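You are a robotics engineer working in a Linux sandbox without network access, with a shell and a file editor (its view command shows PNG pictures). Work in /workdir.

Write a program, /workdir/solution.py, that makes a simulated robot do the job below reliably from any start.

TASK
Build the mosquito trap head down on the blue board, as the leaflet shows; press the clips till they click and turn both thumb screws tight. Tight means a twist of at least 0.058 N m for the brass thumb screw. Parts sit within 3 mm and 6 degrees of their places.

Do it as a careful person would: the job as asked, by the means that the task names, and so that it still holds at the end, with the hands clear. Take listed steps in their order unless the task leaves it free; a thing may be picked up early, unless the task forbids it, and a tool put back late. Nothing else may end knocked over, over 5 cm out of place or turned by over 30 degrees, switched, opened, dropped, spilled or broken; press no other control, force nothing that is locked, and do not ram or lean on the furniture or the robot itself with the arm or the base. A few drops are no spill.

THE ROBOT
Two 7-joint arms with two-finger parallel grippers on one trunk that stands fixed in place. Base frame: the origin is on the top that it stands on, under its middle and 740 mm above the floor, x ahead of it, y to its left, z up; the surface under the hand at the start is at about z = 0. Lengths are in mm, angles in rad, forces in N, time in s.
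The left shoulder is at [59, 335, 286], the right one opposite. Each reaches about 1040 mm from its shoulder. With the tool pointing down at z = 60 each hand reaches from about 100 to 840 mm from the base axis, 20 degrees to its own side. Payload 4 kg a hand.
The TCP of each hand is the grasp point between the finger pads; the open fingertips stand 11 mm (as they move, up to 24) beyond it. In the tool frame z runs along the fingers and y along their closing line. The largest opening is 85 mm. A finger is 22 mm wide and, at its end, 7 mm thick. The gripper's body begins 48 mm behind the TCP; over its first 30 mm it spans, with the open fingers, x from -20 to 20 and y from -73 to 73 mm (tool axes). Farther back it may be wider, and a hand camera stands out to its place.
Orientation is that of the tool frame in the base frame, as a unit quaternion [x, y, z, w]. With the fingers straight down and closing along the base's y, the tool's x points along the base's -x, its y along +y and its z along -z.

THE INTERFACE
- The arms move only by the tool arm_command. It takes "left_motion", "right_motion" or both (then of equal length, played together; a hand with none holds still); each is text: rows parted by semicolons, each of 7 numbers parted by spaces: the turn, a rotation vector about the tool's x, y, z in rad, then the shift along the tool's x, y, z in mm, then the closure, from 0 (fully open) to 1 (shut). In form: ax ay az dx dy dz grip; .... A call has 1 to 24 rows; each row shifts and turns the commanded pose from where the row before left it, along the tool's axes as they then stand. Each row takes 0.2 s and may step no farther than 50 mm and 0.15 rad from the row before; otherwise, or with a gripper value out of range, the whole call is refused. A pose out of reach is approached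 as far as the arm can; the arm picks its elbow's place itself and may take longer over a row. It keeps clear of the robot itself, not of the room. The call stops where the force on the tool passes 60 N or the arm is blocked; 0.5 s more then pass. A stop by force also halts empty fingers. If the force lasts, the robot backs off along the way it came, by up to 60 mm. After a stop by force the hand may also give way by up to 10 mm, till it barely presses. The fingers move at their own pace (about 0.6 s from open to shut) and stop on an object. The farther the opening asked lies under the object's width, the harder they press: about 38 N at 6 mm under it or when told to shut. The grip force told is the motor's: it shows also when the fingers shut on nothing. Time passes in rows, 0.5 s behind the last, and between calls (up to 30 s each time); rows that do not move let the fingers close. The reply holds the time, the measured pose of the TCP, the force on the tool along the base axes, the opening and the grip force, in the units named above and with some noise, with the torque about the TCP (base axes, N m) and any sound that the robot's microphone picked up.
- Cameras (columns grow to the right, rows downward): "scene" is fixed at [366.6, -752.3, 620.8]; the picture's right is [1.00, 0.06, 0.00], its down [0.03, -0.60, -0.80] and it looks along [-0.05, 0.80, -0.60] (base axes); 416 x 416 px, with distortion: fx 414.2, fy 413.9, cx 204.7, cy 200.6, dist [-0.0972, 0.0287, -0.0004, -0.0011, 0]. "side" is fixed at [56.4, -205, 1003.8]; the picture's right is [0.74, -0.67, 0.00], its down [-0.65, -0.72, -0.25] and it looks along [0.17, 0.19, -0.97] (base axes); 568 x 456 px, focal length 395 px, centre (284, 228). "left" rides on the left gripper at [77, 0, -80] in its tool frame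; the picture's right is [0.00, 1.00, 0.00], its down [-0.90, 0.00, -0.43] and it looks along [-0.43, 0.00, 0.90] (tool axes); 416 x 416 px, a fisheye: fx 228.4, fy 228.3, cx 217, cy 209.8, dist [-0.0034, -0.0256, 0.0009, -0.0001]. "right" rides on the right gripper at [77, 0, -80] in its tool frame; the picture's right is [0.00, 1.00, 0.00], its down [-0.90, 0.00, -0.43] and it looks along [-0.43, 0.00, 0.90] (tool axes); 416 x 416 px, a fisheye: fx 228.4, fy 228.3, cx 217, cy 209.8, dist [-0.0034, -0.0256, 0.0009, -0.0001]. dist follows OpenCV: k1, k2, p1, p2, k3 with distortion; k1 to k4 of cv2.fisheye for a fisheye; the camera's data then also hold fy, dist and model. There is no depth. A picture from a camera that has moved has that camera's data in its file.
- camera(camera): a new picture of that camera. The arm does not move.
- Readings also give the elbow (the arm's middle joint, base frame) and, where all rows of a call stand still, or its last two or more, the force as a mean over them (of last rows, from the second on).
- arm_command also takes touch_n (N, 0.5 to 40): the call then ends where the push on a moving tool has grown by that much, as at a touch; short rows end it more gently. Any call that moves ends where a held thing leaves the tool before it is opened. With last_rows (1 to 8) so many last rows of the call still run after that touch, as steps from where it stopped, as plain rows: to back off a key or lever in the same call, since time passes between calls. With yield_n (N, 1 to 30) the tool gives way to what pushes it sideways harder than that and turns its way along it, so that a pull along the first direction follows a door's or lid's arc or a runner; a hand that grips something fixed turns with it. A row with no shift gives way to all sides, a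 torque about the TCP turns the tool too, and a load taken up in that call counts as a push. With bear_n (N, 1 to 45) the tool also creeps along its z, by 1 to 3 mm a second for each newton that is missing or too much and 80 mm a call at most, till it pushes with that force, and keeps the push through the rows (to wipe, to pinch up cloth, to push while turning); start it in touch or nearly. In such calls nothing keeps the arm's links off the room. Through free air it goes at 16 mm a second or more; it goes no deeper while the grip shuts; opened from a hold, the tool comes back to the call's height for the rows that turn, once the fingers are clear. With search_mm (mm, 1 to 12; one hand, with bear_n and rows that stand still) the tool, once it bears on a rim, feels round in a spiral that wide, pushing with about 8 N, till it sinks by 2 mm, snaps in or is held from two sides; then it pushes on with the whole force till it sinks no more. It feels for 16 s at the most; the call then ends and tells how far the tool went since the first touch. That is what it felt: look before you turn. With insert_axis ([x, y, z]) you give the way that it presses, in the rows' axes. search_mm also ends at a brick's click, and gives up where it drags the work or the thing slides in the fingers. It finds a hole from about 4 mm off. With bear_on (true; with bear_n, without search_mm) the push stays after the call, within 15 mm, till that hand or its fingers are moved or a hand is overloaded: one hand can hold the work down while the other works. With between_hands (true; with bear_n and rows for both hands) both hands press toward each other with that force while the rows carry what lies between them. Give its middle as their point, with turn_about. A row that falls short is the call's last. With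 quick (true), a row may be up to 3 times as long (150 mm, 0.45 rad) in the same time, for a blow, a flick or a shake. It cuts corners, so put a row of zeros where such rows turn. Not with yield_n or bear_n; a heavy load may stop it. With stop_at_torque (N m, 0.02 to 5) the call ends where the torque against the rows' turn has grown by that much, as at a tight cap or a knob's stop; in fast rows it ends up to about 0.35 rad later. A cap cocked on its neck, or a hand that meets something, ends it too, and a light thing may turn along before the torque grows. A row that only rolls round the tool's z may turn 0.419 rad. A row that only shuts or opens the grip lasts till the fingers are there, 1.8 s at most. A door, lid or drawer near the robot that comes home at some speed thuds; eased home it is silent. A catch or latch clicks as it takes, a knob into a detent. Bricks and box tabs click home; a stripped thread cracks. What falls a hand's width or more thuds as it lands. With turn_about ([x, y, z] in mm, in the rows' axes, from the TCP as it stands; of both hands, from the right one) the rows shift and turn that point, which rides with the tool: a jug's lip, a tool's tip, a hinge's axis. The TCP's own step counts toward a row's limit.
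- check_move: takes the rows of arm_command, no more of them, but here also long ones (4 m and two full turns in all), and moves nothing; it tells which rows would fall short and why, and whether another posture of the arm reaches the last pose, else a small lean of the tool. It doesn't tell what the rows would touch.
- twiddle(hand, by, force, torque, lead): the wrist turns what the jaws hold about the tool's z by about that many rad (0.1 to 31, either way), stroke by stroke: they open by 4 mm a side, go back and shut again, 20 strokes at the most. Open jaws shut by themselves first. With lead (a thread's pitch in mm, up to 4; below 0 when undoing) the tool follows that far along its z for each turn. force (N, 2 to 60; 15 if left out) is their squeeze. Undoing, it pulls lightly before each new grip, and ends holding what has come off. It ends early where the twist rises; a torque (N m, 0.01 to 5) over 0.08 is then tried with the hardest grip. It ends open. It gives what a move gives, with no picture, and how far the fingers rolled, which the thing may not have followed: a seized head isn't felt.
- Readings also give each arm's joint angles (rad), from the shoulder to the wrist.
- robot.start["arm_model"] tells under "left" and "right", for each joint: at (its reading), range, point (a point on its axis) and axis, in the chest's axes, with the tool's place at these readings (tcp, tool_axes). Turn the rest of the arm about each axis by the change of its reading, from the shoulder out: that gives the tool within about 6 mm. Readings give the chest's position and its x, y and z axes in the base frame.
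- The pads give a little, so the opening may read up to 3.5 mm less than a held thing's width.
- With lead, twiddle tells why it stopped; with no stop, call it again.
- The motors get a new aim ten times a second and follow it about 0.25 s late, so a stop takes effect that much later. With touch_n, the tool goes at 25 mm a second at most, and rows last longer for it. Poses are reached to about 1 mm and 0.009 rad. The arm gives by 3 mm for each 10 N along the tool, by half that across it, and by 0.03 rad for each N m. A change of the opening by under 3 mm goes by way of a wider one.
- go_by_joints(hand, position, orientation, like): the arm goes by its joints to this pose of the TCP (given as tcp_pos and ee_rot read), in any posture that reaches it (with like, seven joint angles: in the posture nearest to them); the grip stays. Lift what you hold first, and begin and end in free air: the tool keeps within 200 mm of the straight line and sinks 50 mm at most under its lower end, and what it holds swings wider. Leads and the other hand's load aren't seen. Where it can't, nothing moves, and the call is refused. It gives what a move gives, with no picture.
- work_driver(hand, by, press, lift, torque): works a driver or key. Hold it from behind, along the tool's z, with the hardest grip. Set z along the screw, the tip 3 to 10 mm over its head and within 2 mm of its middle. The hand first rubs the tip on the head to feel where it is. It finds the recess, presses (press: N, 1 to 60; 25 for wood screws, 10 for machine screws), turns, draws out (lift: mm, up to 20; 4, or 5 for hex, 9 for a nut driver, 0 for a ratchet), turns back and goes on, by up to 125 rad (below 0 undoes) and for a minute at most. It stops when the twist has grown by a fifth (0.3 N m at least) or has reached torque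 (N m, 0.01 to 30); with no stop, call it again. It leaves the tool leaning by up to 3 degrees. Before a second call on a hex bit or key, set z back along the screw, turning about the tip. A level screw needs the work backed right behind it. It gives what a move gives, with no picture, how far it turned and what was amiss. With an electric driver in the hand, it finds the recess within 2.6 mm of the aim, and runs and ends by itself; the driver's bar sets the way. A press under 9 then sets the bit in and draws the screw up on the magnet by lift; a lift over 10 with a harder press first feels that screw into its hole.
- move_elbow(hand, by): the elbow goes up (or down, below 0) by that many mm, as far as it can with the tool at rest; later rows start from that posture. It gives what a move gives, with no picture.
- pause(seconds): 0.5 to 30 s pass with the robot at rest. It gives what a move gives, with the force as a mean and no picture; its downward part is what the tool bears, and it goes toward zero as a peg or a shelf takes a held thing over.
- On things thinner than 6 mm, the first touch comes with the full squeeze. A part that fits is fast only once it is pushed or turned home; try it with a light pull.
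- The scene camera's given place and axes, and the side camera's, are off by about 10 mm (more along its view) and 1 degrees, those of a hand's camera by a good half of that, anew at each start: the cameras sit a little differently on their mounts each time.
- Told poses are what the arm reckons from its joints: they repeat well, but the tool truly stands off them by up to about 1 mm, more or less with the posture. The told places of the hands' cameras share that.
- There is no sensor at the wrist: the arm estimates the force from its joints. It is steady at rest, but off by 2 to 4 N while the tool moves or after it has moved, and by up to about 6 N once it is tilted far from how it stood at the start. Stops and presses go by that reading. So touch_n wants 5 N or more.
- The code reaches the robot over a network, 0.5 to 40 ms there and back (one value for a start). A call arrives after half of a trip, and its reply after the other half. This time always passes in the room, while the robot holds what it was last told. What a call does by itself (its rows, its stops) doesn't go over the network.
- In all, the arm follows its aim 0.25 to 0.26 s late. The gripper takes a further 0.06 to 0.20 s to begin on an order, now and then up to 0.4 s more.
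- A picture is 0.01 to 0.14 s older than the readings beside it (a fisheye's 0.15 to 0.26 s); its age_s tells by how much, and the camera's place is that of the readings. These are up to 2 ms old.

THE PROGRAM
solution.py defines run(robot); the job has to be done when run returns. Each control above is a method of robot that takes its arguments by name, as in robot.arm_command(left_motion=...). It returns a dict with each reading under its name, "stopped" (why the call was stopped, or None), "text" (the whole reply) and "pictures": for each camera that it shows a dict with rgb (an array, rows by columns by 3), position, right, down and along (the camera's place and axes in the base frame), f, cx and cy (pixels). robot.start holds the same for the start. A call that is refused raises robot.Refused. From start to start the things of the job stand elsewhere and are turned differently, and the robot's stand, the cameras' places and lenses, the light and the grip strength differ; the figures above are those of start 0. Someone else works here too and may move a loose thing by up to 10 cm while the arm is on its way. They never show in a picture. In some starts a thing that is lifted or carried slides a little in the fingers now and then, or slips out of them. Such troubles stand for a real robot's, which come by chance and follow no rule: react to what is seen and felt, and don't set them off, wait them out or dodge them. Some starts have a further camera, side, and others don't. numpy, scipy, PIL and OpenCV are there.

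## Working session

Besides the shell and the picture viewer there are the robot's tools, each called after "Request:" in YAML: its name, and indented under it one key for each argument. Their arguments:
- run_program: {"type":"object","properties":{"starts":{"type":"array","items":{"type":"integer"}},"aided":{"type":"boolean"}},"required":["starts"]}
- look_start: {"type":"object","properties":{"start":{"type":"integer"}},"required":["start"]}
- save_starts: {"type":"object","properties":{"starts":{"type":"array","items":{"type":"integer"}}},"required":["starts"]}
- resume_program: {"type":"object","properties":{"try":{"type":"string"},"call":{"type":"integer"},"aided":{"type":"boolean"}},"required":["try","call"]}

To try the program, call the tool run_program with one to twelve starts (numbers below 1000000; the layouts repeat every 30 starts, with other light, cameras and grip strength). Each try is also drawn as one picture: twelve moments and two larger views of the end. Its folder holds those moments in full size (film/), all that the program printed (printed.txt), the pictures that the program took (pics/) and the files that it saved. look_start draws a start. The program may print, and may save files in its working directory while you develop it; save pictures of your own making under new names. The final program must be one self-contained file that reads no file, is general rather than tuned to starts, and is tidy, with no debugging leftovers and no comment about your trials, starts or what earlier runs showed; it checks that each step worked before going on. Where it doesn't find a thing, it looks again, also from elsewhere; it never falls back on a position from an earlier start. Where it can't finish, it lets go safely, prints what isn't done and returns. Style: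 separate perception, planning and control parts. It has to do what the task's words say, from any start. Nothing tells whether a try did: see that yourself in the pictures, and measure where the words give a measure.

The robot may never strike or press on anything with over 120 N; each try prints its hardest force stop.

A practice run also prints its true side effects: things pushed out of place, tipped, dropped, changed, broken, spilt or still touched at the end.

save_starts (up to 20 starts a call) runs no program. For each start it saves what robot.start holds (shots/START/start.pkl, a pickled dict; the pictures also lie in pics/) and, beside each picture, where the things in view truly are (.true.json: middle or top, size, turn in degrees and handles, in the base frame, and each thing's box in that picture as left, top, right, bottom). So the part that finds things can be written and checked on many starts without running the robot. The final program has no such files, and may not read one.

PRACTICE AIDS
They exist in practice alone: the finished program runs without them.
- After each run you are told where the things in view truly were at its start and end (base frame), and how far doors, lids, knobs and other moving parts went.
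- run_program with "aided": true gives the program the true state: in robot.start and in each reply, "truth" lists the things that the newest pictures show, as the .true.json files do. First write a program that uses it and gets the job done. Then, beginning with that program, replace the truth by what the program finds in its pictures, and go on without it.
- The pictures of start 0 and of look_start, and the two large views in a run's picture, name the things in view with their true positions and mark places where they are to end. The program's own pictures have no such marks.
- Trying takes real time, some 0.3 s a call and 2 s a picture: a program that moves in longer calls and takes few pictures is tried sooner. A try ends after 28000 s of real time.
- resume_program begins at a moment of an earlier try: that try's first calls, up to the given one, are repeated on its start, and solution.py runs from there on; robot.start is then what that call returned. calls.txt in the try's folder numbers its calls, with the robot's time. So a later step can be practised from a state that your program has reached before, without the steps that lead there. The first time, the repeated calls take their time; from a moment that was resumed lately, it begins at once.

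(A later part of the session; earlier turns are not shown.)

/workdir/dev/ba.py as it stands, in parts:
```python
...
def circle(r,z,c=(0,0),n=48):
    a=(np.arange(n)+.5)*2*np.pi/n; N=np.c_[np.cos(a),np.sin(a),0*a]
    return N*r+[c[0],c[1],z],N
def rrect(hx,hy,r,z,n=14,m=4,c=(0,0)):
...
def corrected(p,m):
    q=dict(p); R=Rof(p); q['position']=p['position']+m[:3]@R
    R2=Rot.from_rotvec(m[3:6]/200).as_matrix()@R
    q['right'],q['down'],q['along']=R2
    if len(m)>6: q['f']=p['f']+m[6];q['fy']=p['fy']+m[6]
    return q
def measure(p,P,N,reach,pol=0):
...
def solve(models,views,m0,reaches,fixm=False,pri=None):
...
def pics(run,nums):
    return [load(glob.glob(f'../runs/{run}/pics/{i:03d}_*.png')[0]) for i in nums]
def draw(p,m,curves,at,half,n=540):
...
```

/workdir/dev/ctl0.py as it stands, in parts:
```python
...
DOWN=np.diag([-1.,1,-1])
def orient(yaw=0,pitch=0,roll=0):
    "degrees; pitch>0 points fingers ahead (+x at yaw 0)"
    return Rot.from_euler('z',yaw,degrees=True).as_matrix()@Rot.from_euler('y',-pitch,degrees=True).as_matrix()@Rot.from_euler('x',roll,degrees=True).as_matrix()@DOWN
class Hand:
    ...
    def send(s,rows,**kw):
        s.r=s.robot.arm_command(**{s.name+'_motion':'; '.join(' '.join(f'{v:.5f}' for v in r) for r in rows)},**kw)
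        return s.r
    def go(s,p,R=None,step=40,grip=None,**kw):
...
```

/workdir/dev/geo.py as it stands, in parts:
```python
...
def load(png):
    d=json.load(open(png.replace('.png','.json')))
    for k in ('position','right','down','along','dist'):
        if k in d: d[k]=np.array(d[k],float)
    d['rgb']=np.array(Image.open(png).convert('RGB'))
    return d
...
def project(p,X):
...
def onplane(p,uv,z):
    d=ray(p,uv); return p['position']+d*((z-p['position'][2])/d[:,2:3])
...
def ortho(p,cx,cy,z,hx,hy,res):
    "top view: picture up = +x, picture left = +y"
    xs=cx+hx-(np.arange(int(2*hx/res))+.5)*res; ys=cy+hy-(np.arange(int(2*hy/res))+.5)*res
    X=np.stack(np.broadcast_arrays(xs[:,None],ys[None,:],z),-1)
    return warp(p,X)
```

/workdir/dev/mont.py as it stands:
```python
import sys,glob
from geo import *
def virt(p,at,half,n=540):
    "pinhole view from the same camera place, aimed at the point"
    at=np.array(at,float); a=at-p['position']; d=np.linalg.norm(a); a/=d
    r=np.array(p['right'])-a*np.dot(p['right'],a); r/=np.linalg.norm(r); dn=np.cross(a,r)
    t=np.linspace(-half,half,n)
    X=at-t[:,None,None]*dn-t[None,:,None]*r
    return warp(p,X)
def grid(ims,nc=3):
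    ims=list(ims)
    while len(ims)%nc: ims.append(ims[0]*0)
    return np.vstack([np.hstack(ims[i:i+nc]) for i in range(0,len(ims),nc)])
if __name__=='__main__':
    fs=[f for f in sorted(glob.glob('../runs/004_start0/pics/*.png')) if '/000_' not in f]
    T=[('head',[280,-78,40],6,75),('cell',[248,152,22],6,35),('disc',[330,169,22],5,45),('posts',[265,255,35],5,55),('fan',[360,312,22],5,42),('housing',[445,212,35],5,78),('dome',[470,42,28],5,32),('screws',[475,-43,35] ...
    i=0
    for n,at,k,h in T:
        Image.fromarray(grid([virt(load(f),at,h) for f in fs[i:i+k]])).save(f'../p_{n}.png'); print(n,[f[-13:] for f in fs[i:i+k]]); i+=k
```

View /workdir/v.png

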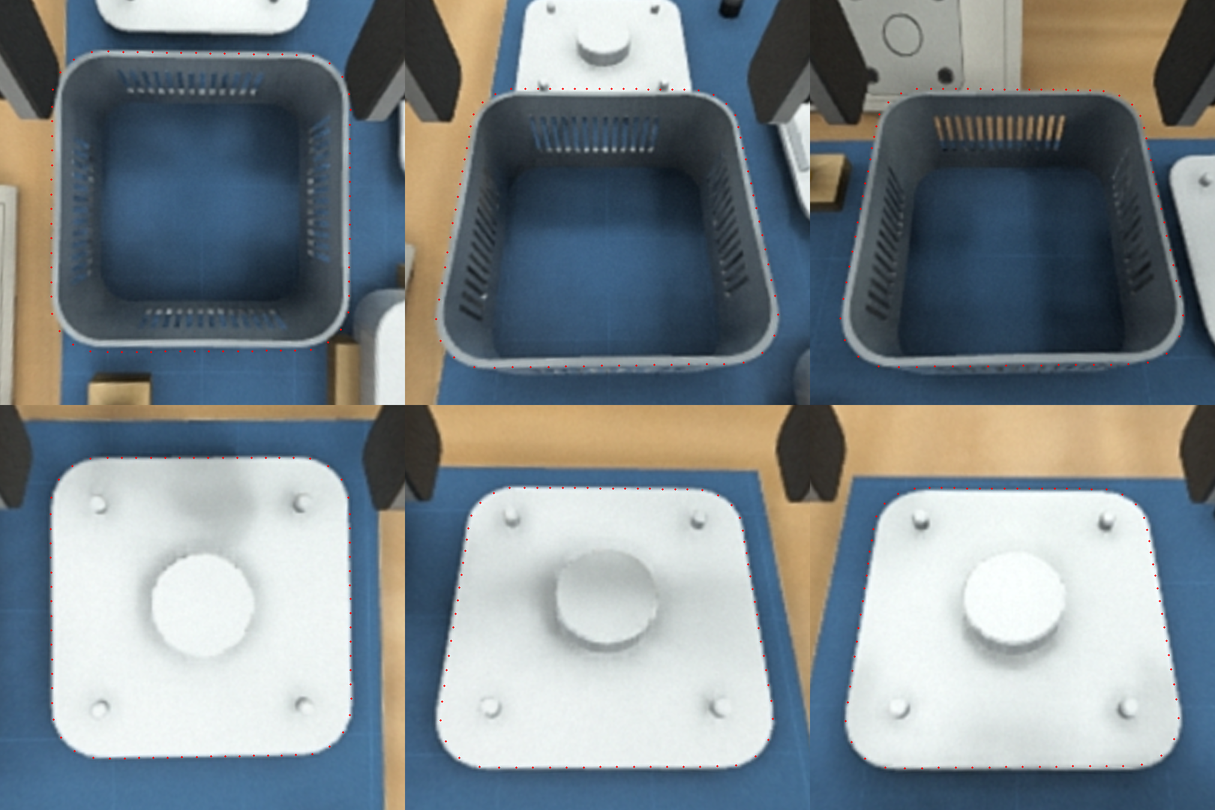

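```bash
cd /workdir/dev && cat > ba1.py <<'EOF'
from ba import *
from mont import grid
R='004_start0'
M={'housing':(dict(x=445,y=212,z=50,r=18),lambda x,y,z,r:[(*rrect(55,55,r,z,c=(x,y)),1)]),
 'disc':(dict(x=330,y=169,z=13.6),lambda x,y,z:[(*circle(36,z,(x,y)),0)])}
V=[(p,['housing']) for p in pics(R,[73,75,77,80,82,0])]+[(p,['disc']) for p in pics(R,[35,37,39,42,44,0])]
V[5]=(load(f'../runs/{R}/pics/000_left.png'),['housing','disc']);V.pop()
m,D,C=solve(M,V,np.array([3.8,1,4,0,2.6,.5]),[6,5,3,2,1.5,1.5])
for n in M: M[n]=(D[n],M[n][1])
M['head']=(dict(x=280,y=-77.6,z=40,r=18,rc=36.5),lambda x,y,z,r,rc:[(*rrect(55,55,r,z,c=(x,y)),1),(*circle(rc,z,(x,y)),-1)])
V+=[(p,['head']) for p in pics(R,[5,7,9,12,14,16])]
m,D,C=solve(M,V,m,[4,3,2,1.5,1.5])
np.save('mL.npy',m)
ims=[draw(p,m,C[n[0]],[D[n[0]][k] for k in 'xyz'],80) for p,n in V[-3:]]
for n in M: M[n]=(D[n],M[n][1])
solve(M,V,np.r_[m,0],[1.5,1.5])
M={'cage':(dict(x=435,y=-178,z=70,r=18),lambda x,y,z,r:[(*rrect(55,55,r,z,c=(x,y)),1)]),
'plate':(dict(x=435,y=-321,z=19,r=18),lambda x,y,z,r:[(*rrect(55,55,r,z,c=(x,y)),1)]),
'cover':(dict(x=280,y=-238,z=24,r=18),lambda x,y,z,r:[(*rrect(55,55,r,z,c=(x,y)),1)])}
V=[(p,['cage']) for p in pics(R,[112,115,117,119,122])]+[(p,['plate']) for p in pics(R,[125,127,130,132,134])]+[(p,['cover']) for p in pics(R,[150,152,154,157,159])]
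V+=[(load(f'../runs/{R}/pics/000_right.png'),['cage','plate'])]
m,D,C=solve(M,V,np.array([4,1,9,-2.6,1.3,0]),[6,5,3,2,1.5,1.5])
np.save('mR.npy',m)
for n in M: M[n]=(D[n],M[n][1])
solve(M,V,np.r_[m,0],[1.5,1.5])
ims+=[draw(p,m,C[n[0]],[D[n[0]][k] for k in 'xyz'],80) for p,n in V[0:15:6]]
Image.fromarray(grid(ims)).resize((1215,810),Image.LANCZOS).save('../v.png')
EOF
time python3 ba1.py
```

```text
mount [3.66 1.1  2.02 1.04 1.29 0.02] med 0.226
housing {'x': 444.42, 'y': 213.27, 'z': 52.0, 'r': 18.18}
disc {'x': 329.63, 'y': 170.16, 'z': 16.05}
mount [ 2.92 -0.22  4.13  1.51  1.44 -0.31] med 0.311
housing {'x': 445.18, 'y': 212.45, 'z': 49.8, 'r': 18.25}
disc {'x': 330.1, 'y': 169.59, 'z': 13.98}
head {'x': 279.61, 'y': -77.7, 'z': 39.56, 'r': 8.37, 'rc': 37.79}
mount [ 2.89 -0.35  4.59  1.59  1.45 -0.25 -0.43] med 0.305
housing {'x': 445.22, 'y': 212.41, 'z': 49.66, 'r': 18.28}
disc {'x': 330.02, 'y': 169.56, 'z': 13.8}
head {'x': 279.62, 'y': -77.68, 'z': 39.44, 'r': 6.29, 'rc': 37.8}
mount [ 2.06 -1.85 11.1   0.81 -0.55 -0.35] med 0.284
cage {'x': 435.49, 'y': -178.37, 'z': 70.49, 'r': 18.21}
plate {'x': 435.31, 'y': -321.37, 'z': 19.97, 'r': 18.74}
cover {'x': 281.37, 'y': -237.87, 'z': 26.01, 'r': 18.11}
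mount [ 2.14 -1.48 10.43  0.38 -0.42 -0.37  0.96] med 0.274
cage {'x': 435.48, 'y': -178.41, 'z': 70.48, 'r': 18.23}
plate {'x': 435.24, 'y': -321.39, 'z': 19.97, 'r': 18.84}
cover {'x': 281.36, 'y': -237.9, 'z': 25.88, 'r': 18.01}
real	0m5.252s
user	0m9.610s
sys	0m0.104s
```

```bash
cd /workdir/dev && cat > ba2.py <<'EOF'
from ba import *
from mont import grid
R='004_start0'
def perview(p,m,curves,dof=6):
    x=np.zeros(6); c=np.vstack([P for P,_,_ in curves]).mean(0)
    q=corrected(p,m)
    T=lambda P,x:(P-c)@Rot.from_rotvec(x[3:]/57.3).as_matrix().T+c+x[:3]
    for reach in (3,2,1.5):
        ob=[measure(q,T(P,x),N,reach,pol) for P,N,pol in curves]
        f=lambda x:np.concatenate([((project(q,T(P,x))-uv)*n).sum(1)[ok] for (P,_,_),(uv,n,ok) in zip(curves,ob)]+[x*np.array([0,0,0,1,1,0])*(0 if dof==6 else 100)])
        r=least_squares(f,x,loss='cauchy',f_scale=.3);x=r.x
    print(np.round(x,2),np.median(abs(r.fun)).round(3),len(r.fun))
m=np.load('mL.npy')
for p in pics(R,[73,75,77,80,82]): perview(p,m,[(*rrect(55,55,18,50,c=(445,212)),1)])
for p in pics(R,[35,37,39,42,44]): perview(p,m,[(*circle(36,13.6,(330,169)),0)],4)
for p in pics(R,[5,7,9,12,14,16]): perview(p,m,[(*rrect(55,55,18,40,c=(280,-78)),1)])
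m=np.load('mR.npy')
for p in pics(R,[112,115,117,119,122]): perview(p,m,[(*rrect(55,55,18,70,c=(435,-178)),1)])
for p in pics(R,[125,127,130,132,134]): perview(p,m,[(*rrect(55,55,18,20,c=(435,-321)),1)])
for p in pics(R,[150,152,154,157,159]): perview(p,m,[(*rrect(55,55,18,26,c=(280,-238)),1)])
EOF
python3 ba2.py
```

```text
[ 0.33  0.27 -0.16  0.49  0.14 -0.03] 0.123 78
[ 0.61 -0.   -1.2   2.37  0.08 -0.01] 0.122 76
[ 0.42  0.8  -0.57 -0.01 -0.27 -0.52] 0.137 77
[-1.09  0.2  -0.02 -0.36  1.19  0.01] 0.074 78
[ 0.13  0.56 -0.32 -0.36 -0.21 -0.21] 0.099 78
[  0.3    2.95 136.85  -0.     0.   -78.12] 0.0 6
[-0.49  0.44  0.64 -0.   -0.   -5.78] 0.212 54
[ -0.93 -15.92  40.16  -0.     0.   -43.45] 0.0 6
[ -0.89  -0.47 165.6   -0.    -0.   -79.91] 0.0 11
[ 0.47  1.14  1.12  0.   -0.    0.65] 0.326 54
[-0.21  0.27 -0.13  0.78  0.06 -0.26] 0.093 48
[-3.48 -0.62  0.16  3.52 -0.71  0.53] 0.121 34
[ 0.7   0.22  0.41 -0.45  1.    0.79] 0.154 40
[-0.01 -0.6  -0.08  1.74 -0.35  0.36] 0.17 35
[-0.6   0.65 -0.99 -1.51  0.13 -0.16] 0.065 45
[ 3.94  1.97  0.88 -5.56  1.75 -0.82] 0.12 32
[ 0.13 -1.2  -1.06  0.39  0.5  -0.25] 0.087 75
[ 0.09 -0.27 -0.   -0.08 -0.15 -0.03] 0.114 65
[ 1.54 -0.73 -0.11 -0.21  0.04  0.53] 0.099 69
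[ 0.56 -0.3  -0.46  0.54  1.09 -0.18] 0.124 76
[ 0.63 -0.29  1.85 -0.36 -1.02  0.37] 0.065 65
[ 0.58 -0.78 -1.7  -0.42  0.23  0.03] 0.114 78
[-0.   -0.55  0.06  0.08 -0.58 -0.08] 0.075 78
[-0.63 -0.15 -1.07 -0.08  0.45 -0.62] 0.091 78
[ 0.62  0.79  0.42  0.98 -0.03  0.1 ] 0.073 78
[ 0.35 -0.82 -0.39 -0.96 -0.01 -0.36] 0.07 78
[ 1.23  0.2  -0.16  0.19 -0.46 -0.04] 0.098 78
[ 1.19  0.22  1.65  0.01 -0.95 -0.17] 0.1 78
[ 1.88 -0.39 -0.4  -0.28 -0.05 -0.72] 0.109 78
[-0.56 -0.44 -0.57  1.56  0.15 -0.16] 0.08 78
[ 1.26 -0.26  0.1  -1.6  -0.04 -0.37] 0.108 72
```

```bash
cd /workdir && cat dev/ctl0.py > solution.py; cat >> solution.py <<'EOF'
def st(H,tag):
    print(tag,H.p,np.round(np.degrees(Rot.from_matrix(H.R@DOWN.T).as_rotvec()),2),'F',H.F,'w',H.w,'q',H.r[H.name+'_joint angles'],'el',H.r[H.name+'_elbow'],'t',H.r['clock'])
def run(robot):
    L=Hand(robot,'left');Rr=Hand(robot,'right')
    Rr.go([400,-420,300],orient())
    L.go([300,-78,120],orient())
    st(L,'a'); p=robot.camera(camera='left')['pictures']['left']; print({k:v for k,v in p.items() if k!='rgb'})
    for i in range(3):
        L.r=robot.pause(seconds=0.5); st(L,'pause'); p=robot.camera(camera='left')['pictures']['left'];print(p['position'],p['along'],p['right'])
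    for i in range(3):
        L.send([[0,0,0,0,0,0,0]]); st(L,'zero')
    for i in range(6):
        L.send([[0,0,0,0,0.2,0,0]]); st(L,'+.2y')
    for i in range(4):
        L.send([[0,0,0,0,-0.5,0,0]]); st(L,'-.5y')
    for i in range(3):
        L.send([[0,0,0,0,0,10,0]]); st(L,'down10')
        L.send([[0,0,0,0,0,-10,0]]); st(L,'up10')
    for i in range(3):
        L.send([[0,0,0,0,0,10,0]]+[[0]*7]*4); st(L,'down10 z')
        L.send([[0,0,0,0,0,-10,0]]+[[0]*7]*4); st(L,'up10 z')
    print(L.r['text'])
    for y in (45,90,135,180,90,0,-45,-90,0):
        L.go([300,-78,120],orient(y)); st(L,f'yaw{y}')
    L.go([330,200,160],orient(0)); st(L,'p')
    L.r=robot.move_elbow(hand='left',by=100); st(L,'elb'); print(L.r['text'][:200])
    Rr.go([300,-78,160],orient(0))
    for y in (-45,-90,-135,-180,-90,0,45,90,0):
        Rr.go([300,-78,160],orient(y)); st(Rr,f'yaw{y}')
    Rr.go([350,-120,130],orient(90,60))
    L.go([350,100,160],orient(90))
    for g in (0,0.3,0.5,0.7,0.8,0.9,1):
        L.grip=g; L.send([[0]*6+[g]]); st(L,f'g{g}'); robot.camera(camera='left')
EOF
```

```text
(no output)
```

Request:
run_program:
  starts: [0]

```text
start 0: the program ran to its end; ended at 91 s after 71 calls; force stops 0; side effects: none; picture: runs/005_start0/film.png
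truly, at the start (base frame, mm): small square fan middle [360.0, 312.0, 20.0], turned -90.0 degrees; funnel cover middle [280.0, -238.0, 42.0], turned -90.0 degrees; lithium cell middle [248.0, 152.0, 21.0], turned -90.0 degrees; round led disc middle [330.0, 169.0, 22.0], turned -90.0 degrees; purple light dome middle [470.0, 42.0, 25.0], turned -90.0 degrees; side post middle [265.0, 232.0, 30.0], turned -90.0 degrees; side post middle [265.0, 277.0, 30.0], turned -90.0 degrees; fan housing middle [445.0, 212.0, 31.0], turned -90.0 degrees; brass thumb screw middle [475.0, -18.0, 31.0], turned -90.0 degrees; brass thumb screw middle [475.0, -68.0, 31.0], turned -90.0 degrees; grey catch cage middle [435.0, -178.0, 41.0], turned -90.0 degrees; studded bottom plate middle [435.0, -321.0, 22.0], turned -90.0 degrees; rubber foot middle [238.0, -333.0, 19.0], turned -90.0 degrees; rubber foot middle [272.0, -369.0, 19.0], turned -90.0 degrees; rubber foot middle [306.0, -333.0, 19.0], turned -90.0 degrees; rubber foot middle [340.0, -369.0, 19.0], turned -90.0 degrees
truly, at the end (base frame, mm): small square fan middle [360.0, 312.0, 20.0], turned -90.0 degrees; funnel cover middle [280.0, -238.0, 42.0], turned -90.0 degrees; lithium cell middle [248.0, 152.0, 21.0], turned -90.0 degrees; round led disc middle [330.0, 169.0, 22.0], turned -90.0 degrees; purple light dome middle [470.0, 42.0, 25.0], turned -90.0 degrees; side post middle [265.0, 232.0, 30.0], turned -90.0 degrees; side post middle [265.0, 277.0, 30.0], turned -90.0 degrees; fan housing middle [445.0, 212.0, 31.0], turned -90.0 degrees; brass thumb screw middle [475.0, -18.0, 31.0], turned -90.0 degrees; brass thumb screw middle [475.0, -68.0, 31.0], turned -90.0 degrees; grey catch cage middle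 [435.0, -178.0, 41.0], turned -90.0 degrees; studded bottom plate middle [435.0, -321.0, 22.0], turned -90.0 degrees; rubber foot middle [238.0, -333.0, 19.0], turned -90.0 degrees; rubber foot middle [272.0, -369.0, 19.0], turned -90.0 degrees; rubber foot middle [306.0, -333.0, 19.0], turned -90.0 degrees; rubber foot middle [340.0, -369.0, 19.0], turned -90.0 degrees
 []
yaw-90 [299.3 -78.1 160.5] [  0.13  -0.13 -89.84] F [-0.1  2.5  0.5] w 85.1 q [0.335, 0.36, -0.606, 2.032, 0.278, 0.827, 0.475] el [198.0, -289.1, 680.8] t 67.3
right go [300. -78. 160.] err [0.4 0.  0.2] [0.34 0.11 0.11] F [0.4 1.5 0.7] w 85.1 t 70.2 None []
yaw0 [300.4 -78.  160.2] [0.34 0.11 0.11] F [0.4 1.5 0.7] w 85.1 q [0.035, 0.513, -1.058, 2.025, 0.559, 0.923, 1.752] el [261.9, -330.9, 655.0] t 70.2
right go [300. -78. 160.] err [-0.5 -0.4  0.1] [-0.19  0.17  0.03] F [-0.8  2.3  0.2] w 85.1 t 71.9 None []
yaw45 [299.5 -78.4 160.1] [-0.12  0.24 45.03] F [-0.8  2.3  0.2] w 85.1 q [-0.042, 0.644, -1.264, 2.018, 0.724, 1.04, 2.353] el [307.0, -350.2, 625.9] t 71.9
right go [300. -78. 160.] err [0.1 0.6 0.4] [0.24 0.08 0.32] F [-0.9  0.1  0.8] w 85.1 t 73.7 None []
yaw90 [300.1 -77.4 160.4] [ 0.25 -0.13 90.32] F [-0.9  0.1  0.8] w 85.1 q [-0.089, 0.845, -1.501, 2.016, 0.911, 1.227, 2.936] el [368.0, -369.0, 570.2] t 73.7
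right go [300. -78. 160.] err [0.6 0.5 0. ] [-0.34 -0.23 -0.46] F [-0.9  1.  -0.5] w 85.1 t 76.6 None []
yaw0 [300.6 -77.5 160. ] [-0.34 -0.23 -0.46] F [-0.9  1.  -0.5] w 85.1 q [0.03, 0.545, -1.105, 2.018, 0.611, 0.958, 1.681] el [272.9, -333.0, 649.0] t 76.6
right go [ 350. -120.  130.] err [-0.4  0.4 -0.1] [0.2  0.17 0.19] F [-0.4  1.1 -1.1] w 85.1 t 80.8 None []
left go [350. 100. 160.] err [ 0.5  0.5 -0.1] [0.08 0.08 0.16] F [-1.7 -0.5 -0.3] w 85.1 t 83.8 None []
g0 [350.3 100.7 159.8] [ 0.13  0.   90.  ] F [-1.7  0.3 -0.8] w 85.1 q [0.457, 0.356, -0.267, 1.97, 0.124, 0.831, 0.778] el [192.0, 271.0, 681.0] t 84.5
g0.3 [350.3 100.7 159.8] [ 0.13  0.   90.  ] F [-1.6  0.3 -0.5] w 59.1 q [0.457, 0.356, -0.267, 1.972, 0.124, 0.831, 0.778] el [192.0, 271.0, 681.0] t 85.6
g0.5 [350.2 100.7 159.8] [ 0.13  0.   90.  ] F [-1.6  0.2 -0.4] w 42.3 q [0.457, 0.356, -0.267, 1.972, 0.124, 0.831, 0.778] el [192.0, 271.0, 681.0] t 86.5
g0.7 [350.2 100.7 159.7] [ 0.13  0.   90.  ] F [-1.6  0.2 -0.5] w 25.2 q [0.457, 0.356, -0.267, 1.972, 0.124, 0.831, 0.778] el [192.0, 271.0, 681.0] t 87.4
g0.8 [350.2 100.7 159.7] [ 0.13  0.   90.  ] F [-2.1  0.3 -0.3] w 17.1 q [0.457, 0.356, -0.267, 1.972, 0.124, 0.831, 0.778] el [192.0, 271.0, 681.0] t 88.7
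g0.9 [350.2 100.7 159.7] [ 0.13  0.   90.  ] F [-2.1  0.3 -0.2] w 8.7 q [0.457, 0.356, -0.267, 1.972, 0.124, 0.831, 0.778] el [192.0, 271.0, 681.0] t 89.6
g1 [350.2 100.7 159.6] [ 0.13  0.   90.  ] F [-1.9  0.5 -0.3] w 0.0 q [0.457, 0.356, -0.267, 1.972, 0.124, 0.831, 0.778] el [192.0, 271.0, 681.0] t 90.5
```

```bash
cd /workdir; grep -v ' go ' runs/005_start0/printed.txt | cut -c1-260; grep ' go ' runs/005_start0/printed.txt | grep -v None
```

```text
a [300.5 -78.4 120.6] [0. 0. 0.] F [-1.9 -0.1  0.9] w 85.1 q [0.639, 0.691, -0.635, 1.669, 0.485, 0.942, 1.686] el [277.0, 176.9, 612.0] t 5.3
{'position': array([224. , -77.7, 200.4]), 'right': array([-8.e-04,  1.e+00,  0.e+00]), 'down': array([9.032e-01, 7.000e-04, 4.291e-01]), 'along': array([ 4.291e-01,  4.000e-04, -9.032e-01]), 'f': 228.4, 'cx': 217.0, 'cy': 209.8, 'fy': 228.3, 'dist': array([-0
pause [300.6 -78.3 120.5] [0. 0. 0.] F [-1.7 -0.2  0.6] w 85.1 q [0.639, 0.693, -0.634, 1.669, 0.485, 0.944, 1.686] el [277.0, 176.9, 612.0] t 6.3
[224.  -77.6 200.4] [ 4.291e-01  7.000e-04 -9.032e-01] [-8.e-04  1.e+00  3.e-04]
pause [300.6 -78.3 120.5] [0. 0. 0.] F [-1.7 -0.3  0.6] w 85.1 q [0.639, 0.693, -0.634, 1.669, 0.485, 0.944, 1.686] el [277.0, 176.9, 612.0] t 7.3
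[224.  -77.6 200.4] [ 4.291e-01  7.000e-04 -9.032e-01] [-8.e-04  1.e+00  4.e-04]
pause [300.6 -78.3 120.5] [0. 0. 0.] F [-1.6 -0.3  0.8] w 85.1 q [0.639, 0.693, -0.634, 1.669, 0.485, 0.944, 1.686] el [277.0, 176.9, 612.0] t 8.4
[224.  -77.6 200.4] [ 4.291e-01  7.000e-04 -9.032e-01] [-8.e-04  1.e+00  4.e-04]
zero [300.6 -78.3 120.5] [0. 0. 0.] F [-1.8  0.   0.5] w 85.1 q [0.639, 0.693, -0.634, 1.669, 0.485, 0.944, 1.686] el [277.0, 176.9, 612.0] t 9.8
zero [300.6 -78.3 120.5] [0. 0. 0.] F [-1.2 -0.4  0.6] w 85.1 q [0.639, 0.693, -0.634, 1.669, 0.485, 0.944, 1.686] el [277.0, 176.9, 612.0] t 10.5
zero [300.6 -78.3 120.5] [0. 0. 0.] F [-1.2 -0.6  0.5] w 85.1 q [0.639, 0.693, -0.634, 1.669, 0.485, 0.944, 1.686] el [277.0, 176.9, 612.0] t 11.2
+.2y [300.6 -78.3 120.5] [0. 0. 0.] F [-1.5 -0.2  0.5] w 85.1 q [0.639, 0.693, -0.634, 1.669, 0.485, 0.944, 1.686] el [277.0, 176.9, 612.0] t 11.9
+.2y [300.6 -78.3 120.5] [0. 0. 0.] F [-1.7 -0.3  0.3] w 85.1 q [0.639, 0.693, -0.634, 1.669, 0.485, 0.944, 1.686] el [277.0, 176.9, 612.0] t 12.6
+.2y [300.6 -78.3 120.5] [0. 0. 0.] F [-1.6 -0.6  0.5] w 85.1 q [0.639, 0.693, -0.634, 1.669, 0.485, 0.944, 1.686] el [277.0, 176.9, 612.0] t 13.3
+.2y [300.6 -78.3 120.5] [0. 0. 0.] F [-1.5 -0.7  0.1] w 85.1 q [0.639, 0.693, -0.634, 1.669, 0.485, 0.944, 1.686] el [277.0, 176.9, 612.0] t 14.1
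+.2y [300.3 -77.3 119.3] [0. 0. 0.] F [-1.  -0.7  0.2] w 85.1 q [0.637, 0.693, -0.634, 1.674, 0.487, 0.939, 1.686] el [277.0, 176.9, 612.0] t 14.8
+.2y [300.3 -77.3 119.4] [0. 0. 0.] F [-1.3 -0.4  0.3] w 85.1 q [0.637, 0.693, -0.634, 1.674, 0.487, 0.939, 1.686] el [277.0, 176.9, 612.0] t 15.5
-.5y [300.2 -77.4 119.4] [0. 0. 0.] F [-1.2 -0.4  0.5] w 85.1 q [0.639, 0.693, -0.634, 1.674, 0.487, 0.939, 1.686] el [277.0, 176.9, 612.0] t 16.2
-.5y [299.6 -79.1 120. ] [0. 0. 0.] F [ 0.1 -0.5  0.4] w 85.1 q [0.642, 0.693, -0.634, 1.67, 0.487, 0.942, 1.682] el [277.0, 176.0, 612.0] t 16.9
-.5y [299.6 -78.9 119.9] [0. 0. 0.] F [ 0.4 -0.6  0.4] w 85.1 q [0.641, 0.693, -0.634, 1.67, 0.487, 0.942, 1.684] el [277.0, 176.0, 612.0] t 17.6
-.5y [299.6 -79.5 119.9] [0. 0. 0.] F [ 0.5 -0.7  0.2] w 85.1 q [0.642, 0.695, -0.634, 1.667, 0.487, 0.944, 1.682] el [277.0, 176.0, 612.0] t 18.3
down10 [300.2 -79.6 110.1] [0. 0. 0.] F [-0.6  0.4 -0.3] w 85.1 q [0.648, 0.71, -0.625, 1.676, 0.497, 0.922, 1.676] el [279.9, 171.1, 607.2] t 19.0
up10 [299.8 -79.2 120. ] [0. 0. 0.] F [-0.7 -0.1 -0.4] w 85.1 q [0.641, 0.693, -0.635, 1.669, 0.487, 0.942, 1.682] el [276.9, 175.9, 612.0] t 19.7
down10 [299.5 -79.6 109.9] [0.   0.11 0.  ] F [-0.3 -0.6  0.5] w 85.1 q [0.649, 0.71, -0.625, 1.677, 0.499, 0.922, 1.672] el [280.2, 171.1, 607.0] t 20.4
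up10 [299.7 -79.6 119.9] [0. 0. 0.] F [-0.2  0.  -1.1] w 85.1 q [0.642, 0.695, -0.635, 1.669, 0.489, 0.942, 1.681] el [276.9, 176.0, 611.9] t 21.1
down10 [300.1 -79.4 110.2] [0.   0.11 0.  ] F [-1.6 -0.9 -0.1] w 85.1 q [0.646, 0.709, -0.627, 1.677, 0.499, 0.922, 1.674] el [280.0, 172.1, 607.8] t 21.8
up10 [299.6 -79.1 120. ] [0. 0. 0.] F [-1.  -0.5 -1.5] w 85.1 q [0.641, 0.695, -0.637, 1.67, 0.489, 0.942, 1.681] el [277.0, 176.0, 612.0] t 22.5
down10 z [300.2 -79.5 110.5] [0. 0. 0.] F [-0.8 -0.2  0.8] w 85.1 q [0.646, 0.709, -0.628, 1.677, 0.501, 0.922, 1.672] el [280.0, 172.0, 608.1] t 24.0
up10 z [299.8 -79.1 120. ] [0. 0. 0.] F [-1.  -0.5 -0.7] w 85.1 q [0.641, 0.695, -0.637, 1.669, 0.489, 0.944, 1.681] el [277.9, 175.9, 611.0] t 25.5
down10 z [300.2 -79.3 110.3] [0. 0. 0.] F [-1.4 -0.4  0. ] w 85.1 q [0.646, 0.71, -0.628, 1.677, 0.501, 0.922, 1.672] el [281.0, 172.1, 606.9] t 27.0
up10 z [300.  -79.2 120.5] [0. 0. 0.] F [-1.2  0.4 -1.6] w 85.1 q [0.639, 0.695, -0.639, 1.667, 0.49, 0.946, 1.681] el [278.0, 176.0, 611.1] t 28.5
down10 z [300.3 -78.8 110. ] [0. 0. 0.] F [-1.1 -0.9  0.4] w 85.1 q [0.644, 0.71, -0.63, 1.679, 0.503, 0.92, 1.672] el [281.0, 173.0, 608.0] t 30.0
up10 z [300.3 -79.5 119.9] [0. 0. 0.] F [-1.5 -0.1 -0.4] w 85.1 q [0.639, 0.696, -0.639, 1.667, 0.49, 0.944, 1.679] el [278.1, 176.0, 611.0] t 31.5
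clock: 31.5
left_tcp_pos: [300.3, -79.5, 119.9]
left_ee_rot: [0.0, 1.0, 0.0, 0.0]
left_contact_force: [-1.5, -0.1, -0.4]
left_mean force: [-0.95, -0.28, -0.36]
left_torque: [-0.04, -0.25, -0.07]
left_grip_width: 85.1
left_finger_force: 0.0
left_joint angles: [0.639, 0.696, -0.639, 1.667, 0.49, 0.944, 1.679]
left_elbow: [278.1, 176.0, 611.0]
right_tcp_pos: [400.1, -420.3, 300.2]
right_ee_rot: [0.0, 1.0, 0.001, 0.001]
right_contact_force: [-0.7, 1.5, 0.2]
right_mean force: [-0.64, 1.71, 0.15]
right_torque: [-0.29, -0.05, -0.08]
right_grip_width: 85.1
right_finger_force: 0.1
right_joint angles: [-1.278, 0.489, -1.492, 1.723, 0.494, 1.398, 2.845]
right_elbow: [104.9, -516.8, 660.0]
left joints allow a turn about the tool's z of: [1.92, -6.109]
chest position: [-0.1, 0.1, 285.8]
chest axes: [[1.0, 0.0, 0.0], [0.0, 1.0, 0.0], [0.0, 0.0, 1.0]]
yaw45 [299.6 -78.2 119.9] [ 0.12  0.12 45.03] F [-0.8  0.5  0.1] w 85.1 q [0.754, 0.646, -0.44, 1.672, 0.328, 0.901, 1.033] el [247.0, 163.0, 623.1] t 33.2
yaw90 [300.  -77.8 120.1] [ 0.    0.13 90.  ] F [-1.3  0.2 -0.2] w 85.1 q [0.897, 0.607, -0.209, 1.682, 0.154, 0.866, 0.401] el [213.0, 147.0, 632.1] t 34.9
yaw135 [300.  -77.6 120.1] [ -0.15   0.   134.97] F [-0.9 -0.8  0. ] w 85.1 q [1.035, 0.592, -0.003, 1.691, 0.003, 0.857, -0.253] el [185.1, 131.0, 635.0] t 36.6
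yaw180 [299.9 -78.  119.5] [  -0.      0.18 -180.  ] F [-0.3 -1.  -0.7] w 85.1 q [1.171, 0.597, 0.202, 1.693, -0.147, 0.869, -0.906] el [158.0, 112.8, 632.9] t 38.3
yaw90 [299.7 -77.8 119.9] [-0.13  0.13 90.  ] F [-0.9 -0.8 -0.1] w 85.1 q [0.899, 0.606, -0.209, 1.686, 0.155, 0.864, 0.398] el [213.0, 146.8, 631.8] t 41.2
yaw0 [299.9 -78.2 120.1] [-0.11 -0.23  0.  ] F [-0.1 -0.9 -1.3] w 85.1 q [0.639, 0.691, -0.639, 1.676, 0.496, 0.939, 1.676] el [276.9, 176.9, 612.0] t 44.1
yaw-45 [300.  -78.3 119.9] [  0.     0.12 -45.13] F [-0.8 -0.7 -0.4] w 85.1 q [0.538, 0.761, -0.827, 1.667, 0.642, 1.009, 2.342] el [309.9, 189.2, 594.0] t 45.8
yaw-90 [300.  -78.  119.9] [ -0.25   0.25 -90.  ] F [-1.2 -0.3 -0.3] w 85.1 q [0.445, 0.862, -1.04, 1.662, 0.812, 1.114, 2.991] el [349.1, 202.0, 564.1] t 47.7
yaw0 [299.5 -77.9 119.6] [ 0.34 -0.23  0.11] F [-1.  -0.4 -0.5] w 85.1 q [0.632, 0.7, -0.658, 1.67, 0.513, 0.953, 1.658] el [281.0, 177.1, 610.0] t 50.6
p [329.5 200.4 159.4] [-0.34 -0.34  0.  ] F [-1.3 -0.6 -0.4] w 85.1 q [-0.271, 0.311, -0.869, 2.173, 0.332, 0.785, 2.33] el [177.0, 369.8, 688.0] t 52.8
elb [329.4 199.5 159.3] [-0.11 -0.23  0.11] F [-0.7 -0.1 -0.4] w 85.1 q [-0.073, 0.257, -0.618, 2.175, 0.213, 0.764, 2.457] el [161.8, 344.1, 694.1] t 54.0
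clock: 54.0
left_tcp_pos: [329.4, 199.5, 159.3]
left_ee_rot: [-0.001, 1.0, -0.001, 0.002]
left_contact_force: [-0.7, -0.1, -0.4]
left_torque: [0.05, -0.16, 0.0]
left_grip_width: 85.1
left_finger_force
yaw-45 [300.7 -78.2 160.5] [  0.12   0.12 -44.77] F [-0.3  1.5 -1.2] w 85.1 q [0.168, 0.424, -0.84, 2.025, 0.412, 0.866, 1.124] el [227.9, -309.0, 671.1] t 58.4
yaw-90 [299.8 -78.6 160. ] [  0.13  -0.25 -90.32] F [0.3 1.9 0.2] w 85.1 q [0.325, 0.363, -0.62, 2.033, 0.288, 0.829, 0.456] el [200.9, -290.1, 680.0] t 60.1
yaw-135 [300.2 -77.5 159.4] [   0.44    0.44 -134.82] F [-1.6  1.5  1.5] w 85.1 q [0.466, 0.328, -0.426, 2.04, 0.182, 0.803, -0.209] el [182.1, -275.0, 684.9] t 61.8
yaw-180 [299.6 -78.5 160.1] [  0.36   0.54 179.66] F [0.6 1.3 0. ] w 85.1 q [0.621, 0.312, -0.234, 2.033, 0.101, 0.815, -0.92] el [166.9, -260.0, 687.2] t 63.6
yaw-90 [299.3 -78.1 160.5] [  0.13  -0.13 -89.84] F [-0.1  2.5  0.5] w 85.1 q [0.335, 0.36, -0.606, 2.032, 0.278, 0.827, 0.475] el [198.0, -289.1, 680.8] t 67.3
yaw0 [300.4 -78.  160.2] [0.34 0.11 0.11] F [0.4 1.5 0.7] w 85.1 q [0.035, 0.513, -1.058, 2.025, 0.559, 0.923, 1.752] el [261.9, -330.9, 655.0] t 70.2
yaw45 [299.5 -78.4 160.1] [-0.12  0.24 45.03] F [-0.8  2.3  0.2] w 85.1 q [-0.042, 0.644, -1.264, 2.018, 0.724, 1.04, 2.353] el [307.0, -350.2, 625.9] t 71.9
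yaw90 [300.1 -77.4 160.4] [ 0.25 -0.13 90.32] F [-0.9  0.1  0.8] w 85.1 q [-0.089, 0.845, -1.501, 2.016, 0.911, 1.227, 2.936] el [368.0, -369.0, 570.2] t 73.7
yaw0 [300.6 -77.5 160. ] [-0.34 -0.23 -0.46] F [-0.9  1.  -0.5] w 85.1 q [0.03, 0.545, -1.105, 2.018, 0.611, 0.958, 1.681] el [272.9, -333.0, 649.0] t 76.6
g0 [350.3 100.7 159.8] [ 0.13  0.   90.  ] F [-1.7  0.3 -0.8] w 85.1 q [0.457, 0.356, -0.267, 1.97, 0.124, 0.831, 0.778] el [192.0, 271.0, 681.0] t 84.5
g0.3 [350.3 100.7 159.8] [ 0.13  0.   90.  ] F [-1.6  0.3 -0.5] w 59.1 q [0.457, 0.356, -0.267, 1.972, 0.124, 0.831, 0.778] el [192.0, 271.0, 681.0] t 85.6
g0.5 [350.2 100.7 159.8] [ 0.13  0.   90.  ] F [-1.6  0.2 -0.4] w 42.3 q [0.457, 0.356, -0.267, 1.972, 0.124, 0.831, 0.778] el [192.0, 271.0, 681.0] t 86.5
g0.7 [350.2 100.7 159.7] [ 0.13  0.   90.  ] F [-1.6  0.2 -0.5] w 25.2 q [0.457, 0.356, -0.267, 1.972, 0.124, 0.831, 0.778] el [192.0, 271.0, 681.0] t 87.4
g0.8 [350.2 100.7 159.7] [ 0.13  0.   90.  ] F [-2.1  0.3 -0.3] w 17.1 q [0.457, 0.356, -0.267, 1.972, 0.124, 0.831, 0.778] el [192.0, 271.0, 681.0] t 88.7
g0.9 [350.2 100.7 159.7] [ 0.13  0.   90.  ] F [-2.1  0.3 -0.2] w 8.7 q [0.457, 0.356, -0.267, 1.972, 0.124, 0.831, 0.778] el [192.0, 271.0, 681.0] t 89.6
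g1 [350.2 100.7 159.6] [ 0.13  0.   90.  ] F [-1.9  0.5 -0.3] w 0.0 q [0.457, 0.356, -0.267, 1.972, 0.124, 0.831, 0.778] el [192.0, 271.0, 681.0] t 90.5
```

```bash
cd /workdir/dev && ls ../runs/005_start0/pics/*.png | xargs -n1 basename | tr '\n' ' '; cat > t.py <<'EOF'
from ba import *
from mont import grid
fs=[f for f in sorted(glob.glob('../runs/005_start0/pics/*_left.png'))][1:]
P=[load(f) for f in fs]
g=[cv2.cvtColor(p['rgb'],cv2.COLOR_RGB2GRAY).astype(np.float32)[40:260,100:330] for p in P[:4]]
for a in g[1:]:
    W=np.eye(2,3,dtype=np.float32); print(cv2.findTransformECC(g[0],a,W,cv2.MOTION_EUCLIDEAN)[1].round(3).tolist(), (a-g[0]).std())
print([p['age_s'] for p in P])
Image.fromarray(grid([p['rgb'] for p in P[:1]+P[4:]],4)).save('../v.png')
EOF
python3 t.py
```

```text
000_left.png 000_right.png 000_scene.png 000_side.png 004_left.png 006_left.png 008_left.png 010_left.png 073_left.png 075_left.png 078_left.png 080_left.png 082_left.png 084_left.png 086_left.png [[1.0, 0.0010000000474974513, -0.27900001406669617], [-0.0010000000474974513, 1.0, 0.07699999958276749]] 5.695653
[[1.0, 0.0, -0.2770000100135803], [-0.0, 1.0, 0.06300000101327896]] 4.2104244
[[1.0, 0.0, -0.2619999945163727], [-0.0, 1.0, 0.05400000140070915]] 3.676977
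[0.201, 0.211, 0.198, 0.218, 0.217, 0.217, 0.204, 0.224, 0.2, 0.211, 0.197]
```

View /workdir/v.png

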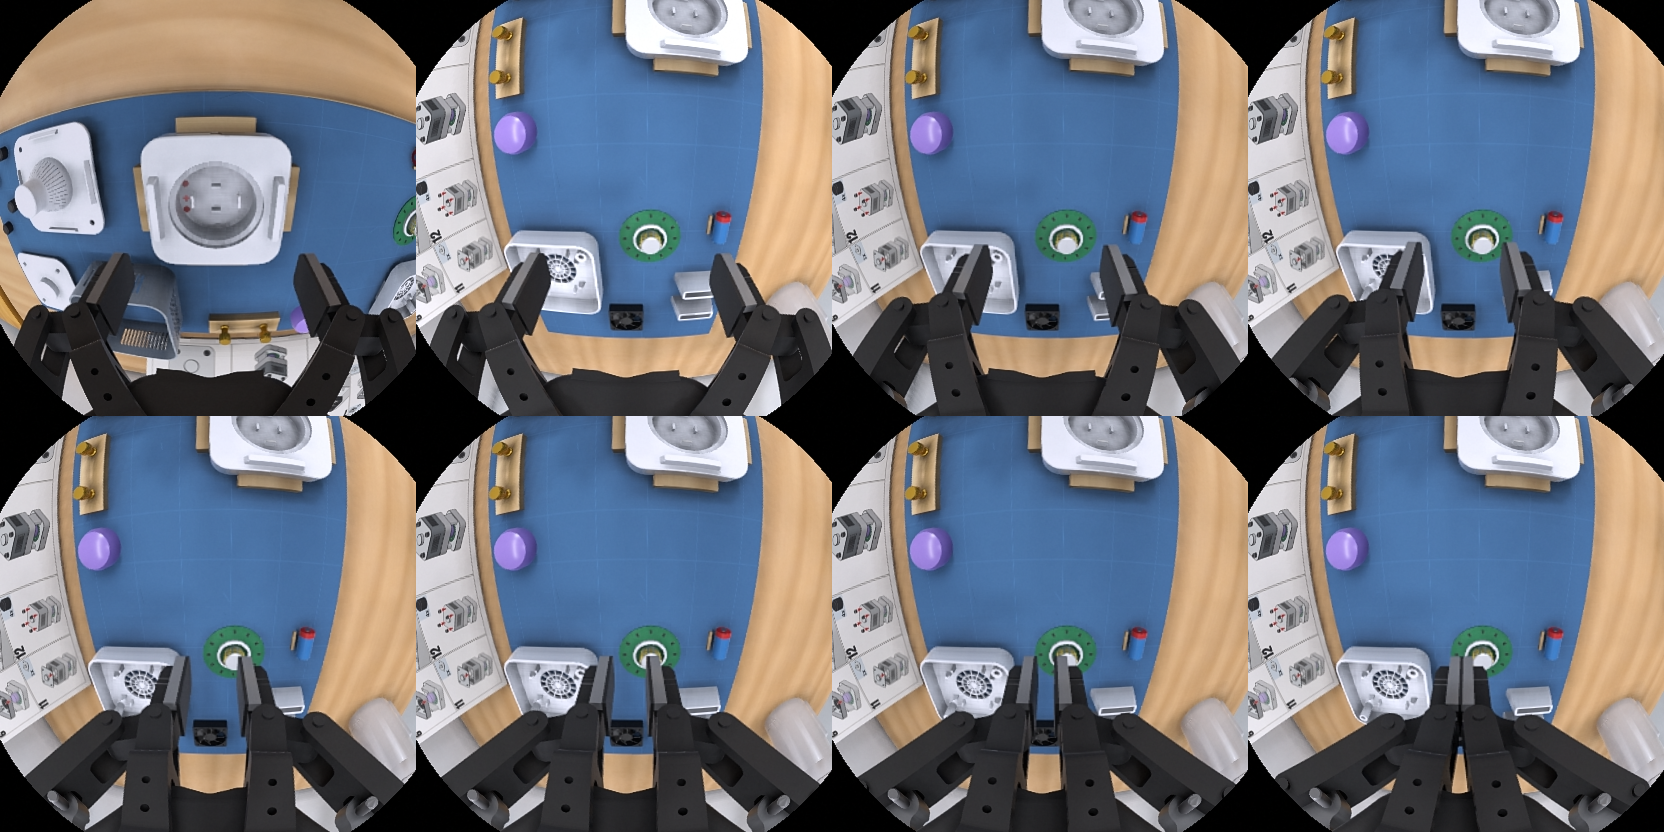

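```bash
cd /workdir/dev && cat > t.py <<'EOF'
from ba import *
from mont import grid
m=np.load('mL.npy')
P=[corrected(p,m) for p in pics('004_start0',[5,7,14,16])]
def og(p,x,y,z,h,res):
    im=ortho(p,x,y,z,h,h,res).copy(); n=im.shape[0]
    for t in range(-int(h//10)*10,int(h)+1,10):
        k=int((t+h)/res); 
        for s in range(-int(h//10)*10,int(h)+1,10):
            cv2.circle(im,(k,int((s+h)/res)),1,(255,0,255) if t and s else (0,200,0),-1)
    return im
ims=[og(p,280,-78,40,60,.25) for p in P[:3]]+[og(p,280,-78,16,36,.15) for p in P[:3]]
Image.fromarray(grid(ims,3)).save('../v.png')
# triangulate red marks
for p in P:
    im=p['rgb'].astype(int); r=(im[...,0]-im[...,1]>35)&(im[...,0]-im[...,2]>35)&(abs(im[...,1]-im[...,2])<20)
    n,l,s,c=cv2.connectedComponentsWithStats(r.astype(np.uint8))
    print([(onplane(p,c[i],16)[0,:2].round(1).tolist(),int(s[i,4])) for i in range(1,n) if s[i,4]>8])
EOF
python3 t.py
```

```text
[([302.0, -103.4], 12)]
[([300.8, -103.1], 12)]
[([301.2, -103.4], 16), ([287.9, -103.6], 14), ([248.1, 145.9], 102)]
[([300.2, -104.2], 16), ([286.6, -104.2], 10), ([243.6, 147.0], 79)]
```

View /workdir/v.png

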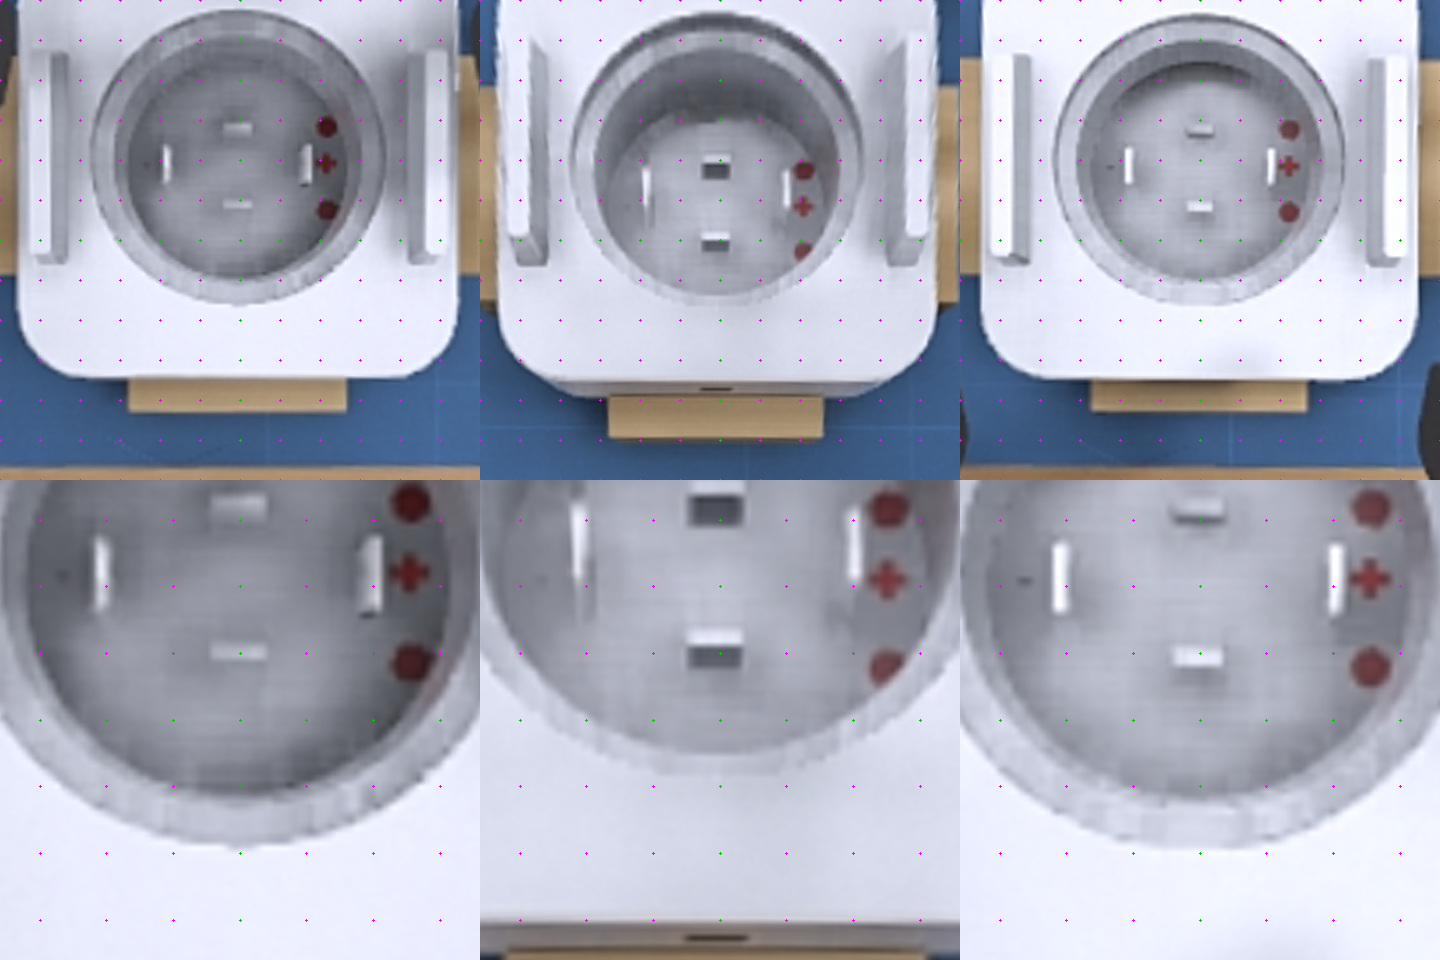

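```bash
cd /workdir && grep -E ' (45.4|60.3|65.0) s' runs/004_start0/calls.txt; cat dev/ctl0.py > solution.py; cat >> solution.py <<'EOF'
def run(robot):
    print(robot.start['text'])
    robot.camera(camera='scene'); robot.camera(camera='side')
    H=Hand(robot,'right')
    H.go([420,-150,330],orient(60,60)); robot.camera(camera='right')
    H.go([420,-150,360],orient(100,95)); robot.camera(camera='right')
EOF
```

```text
42 45.4 s arm_command
43 45.4 s camera
57 60.3 s arm_command
58 60.3 s camera
62 65.0 s arm_command
63 65.0 s camera
```

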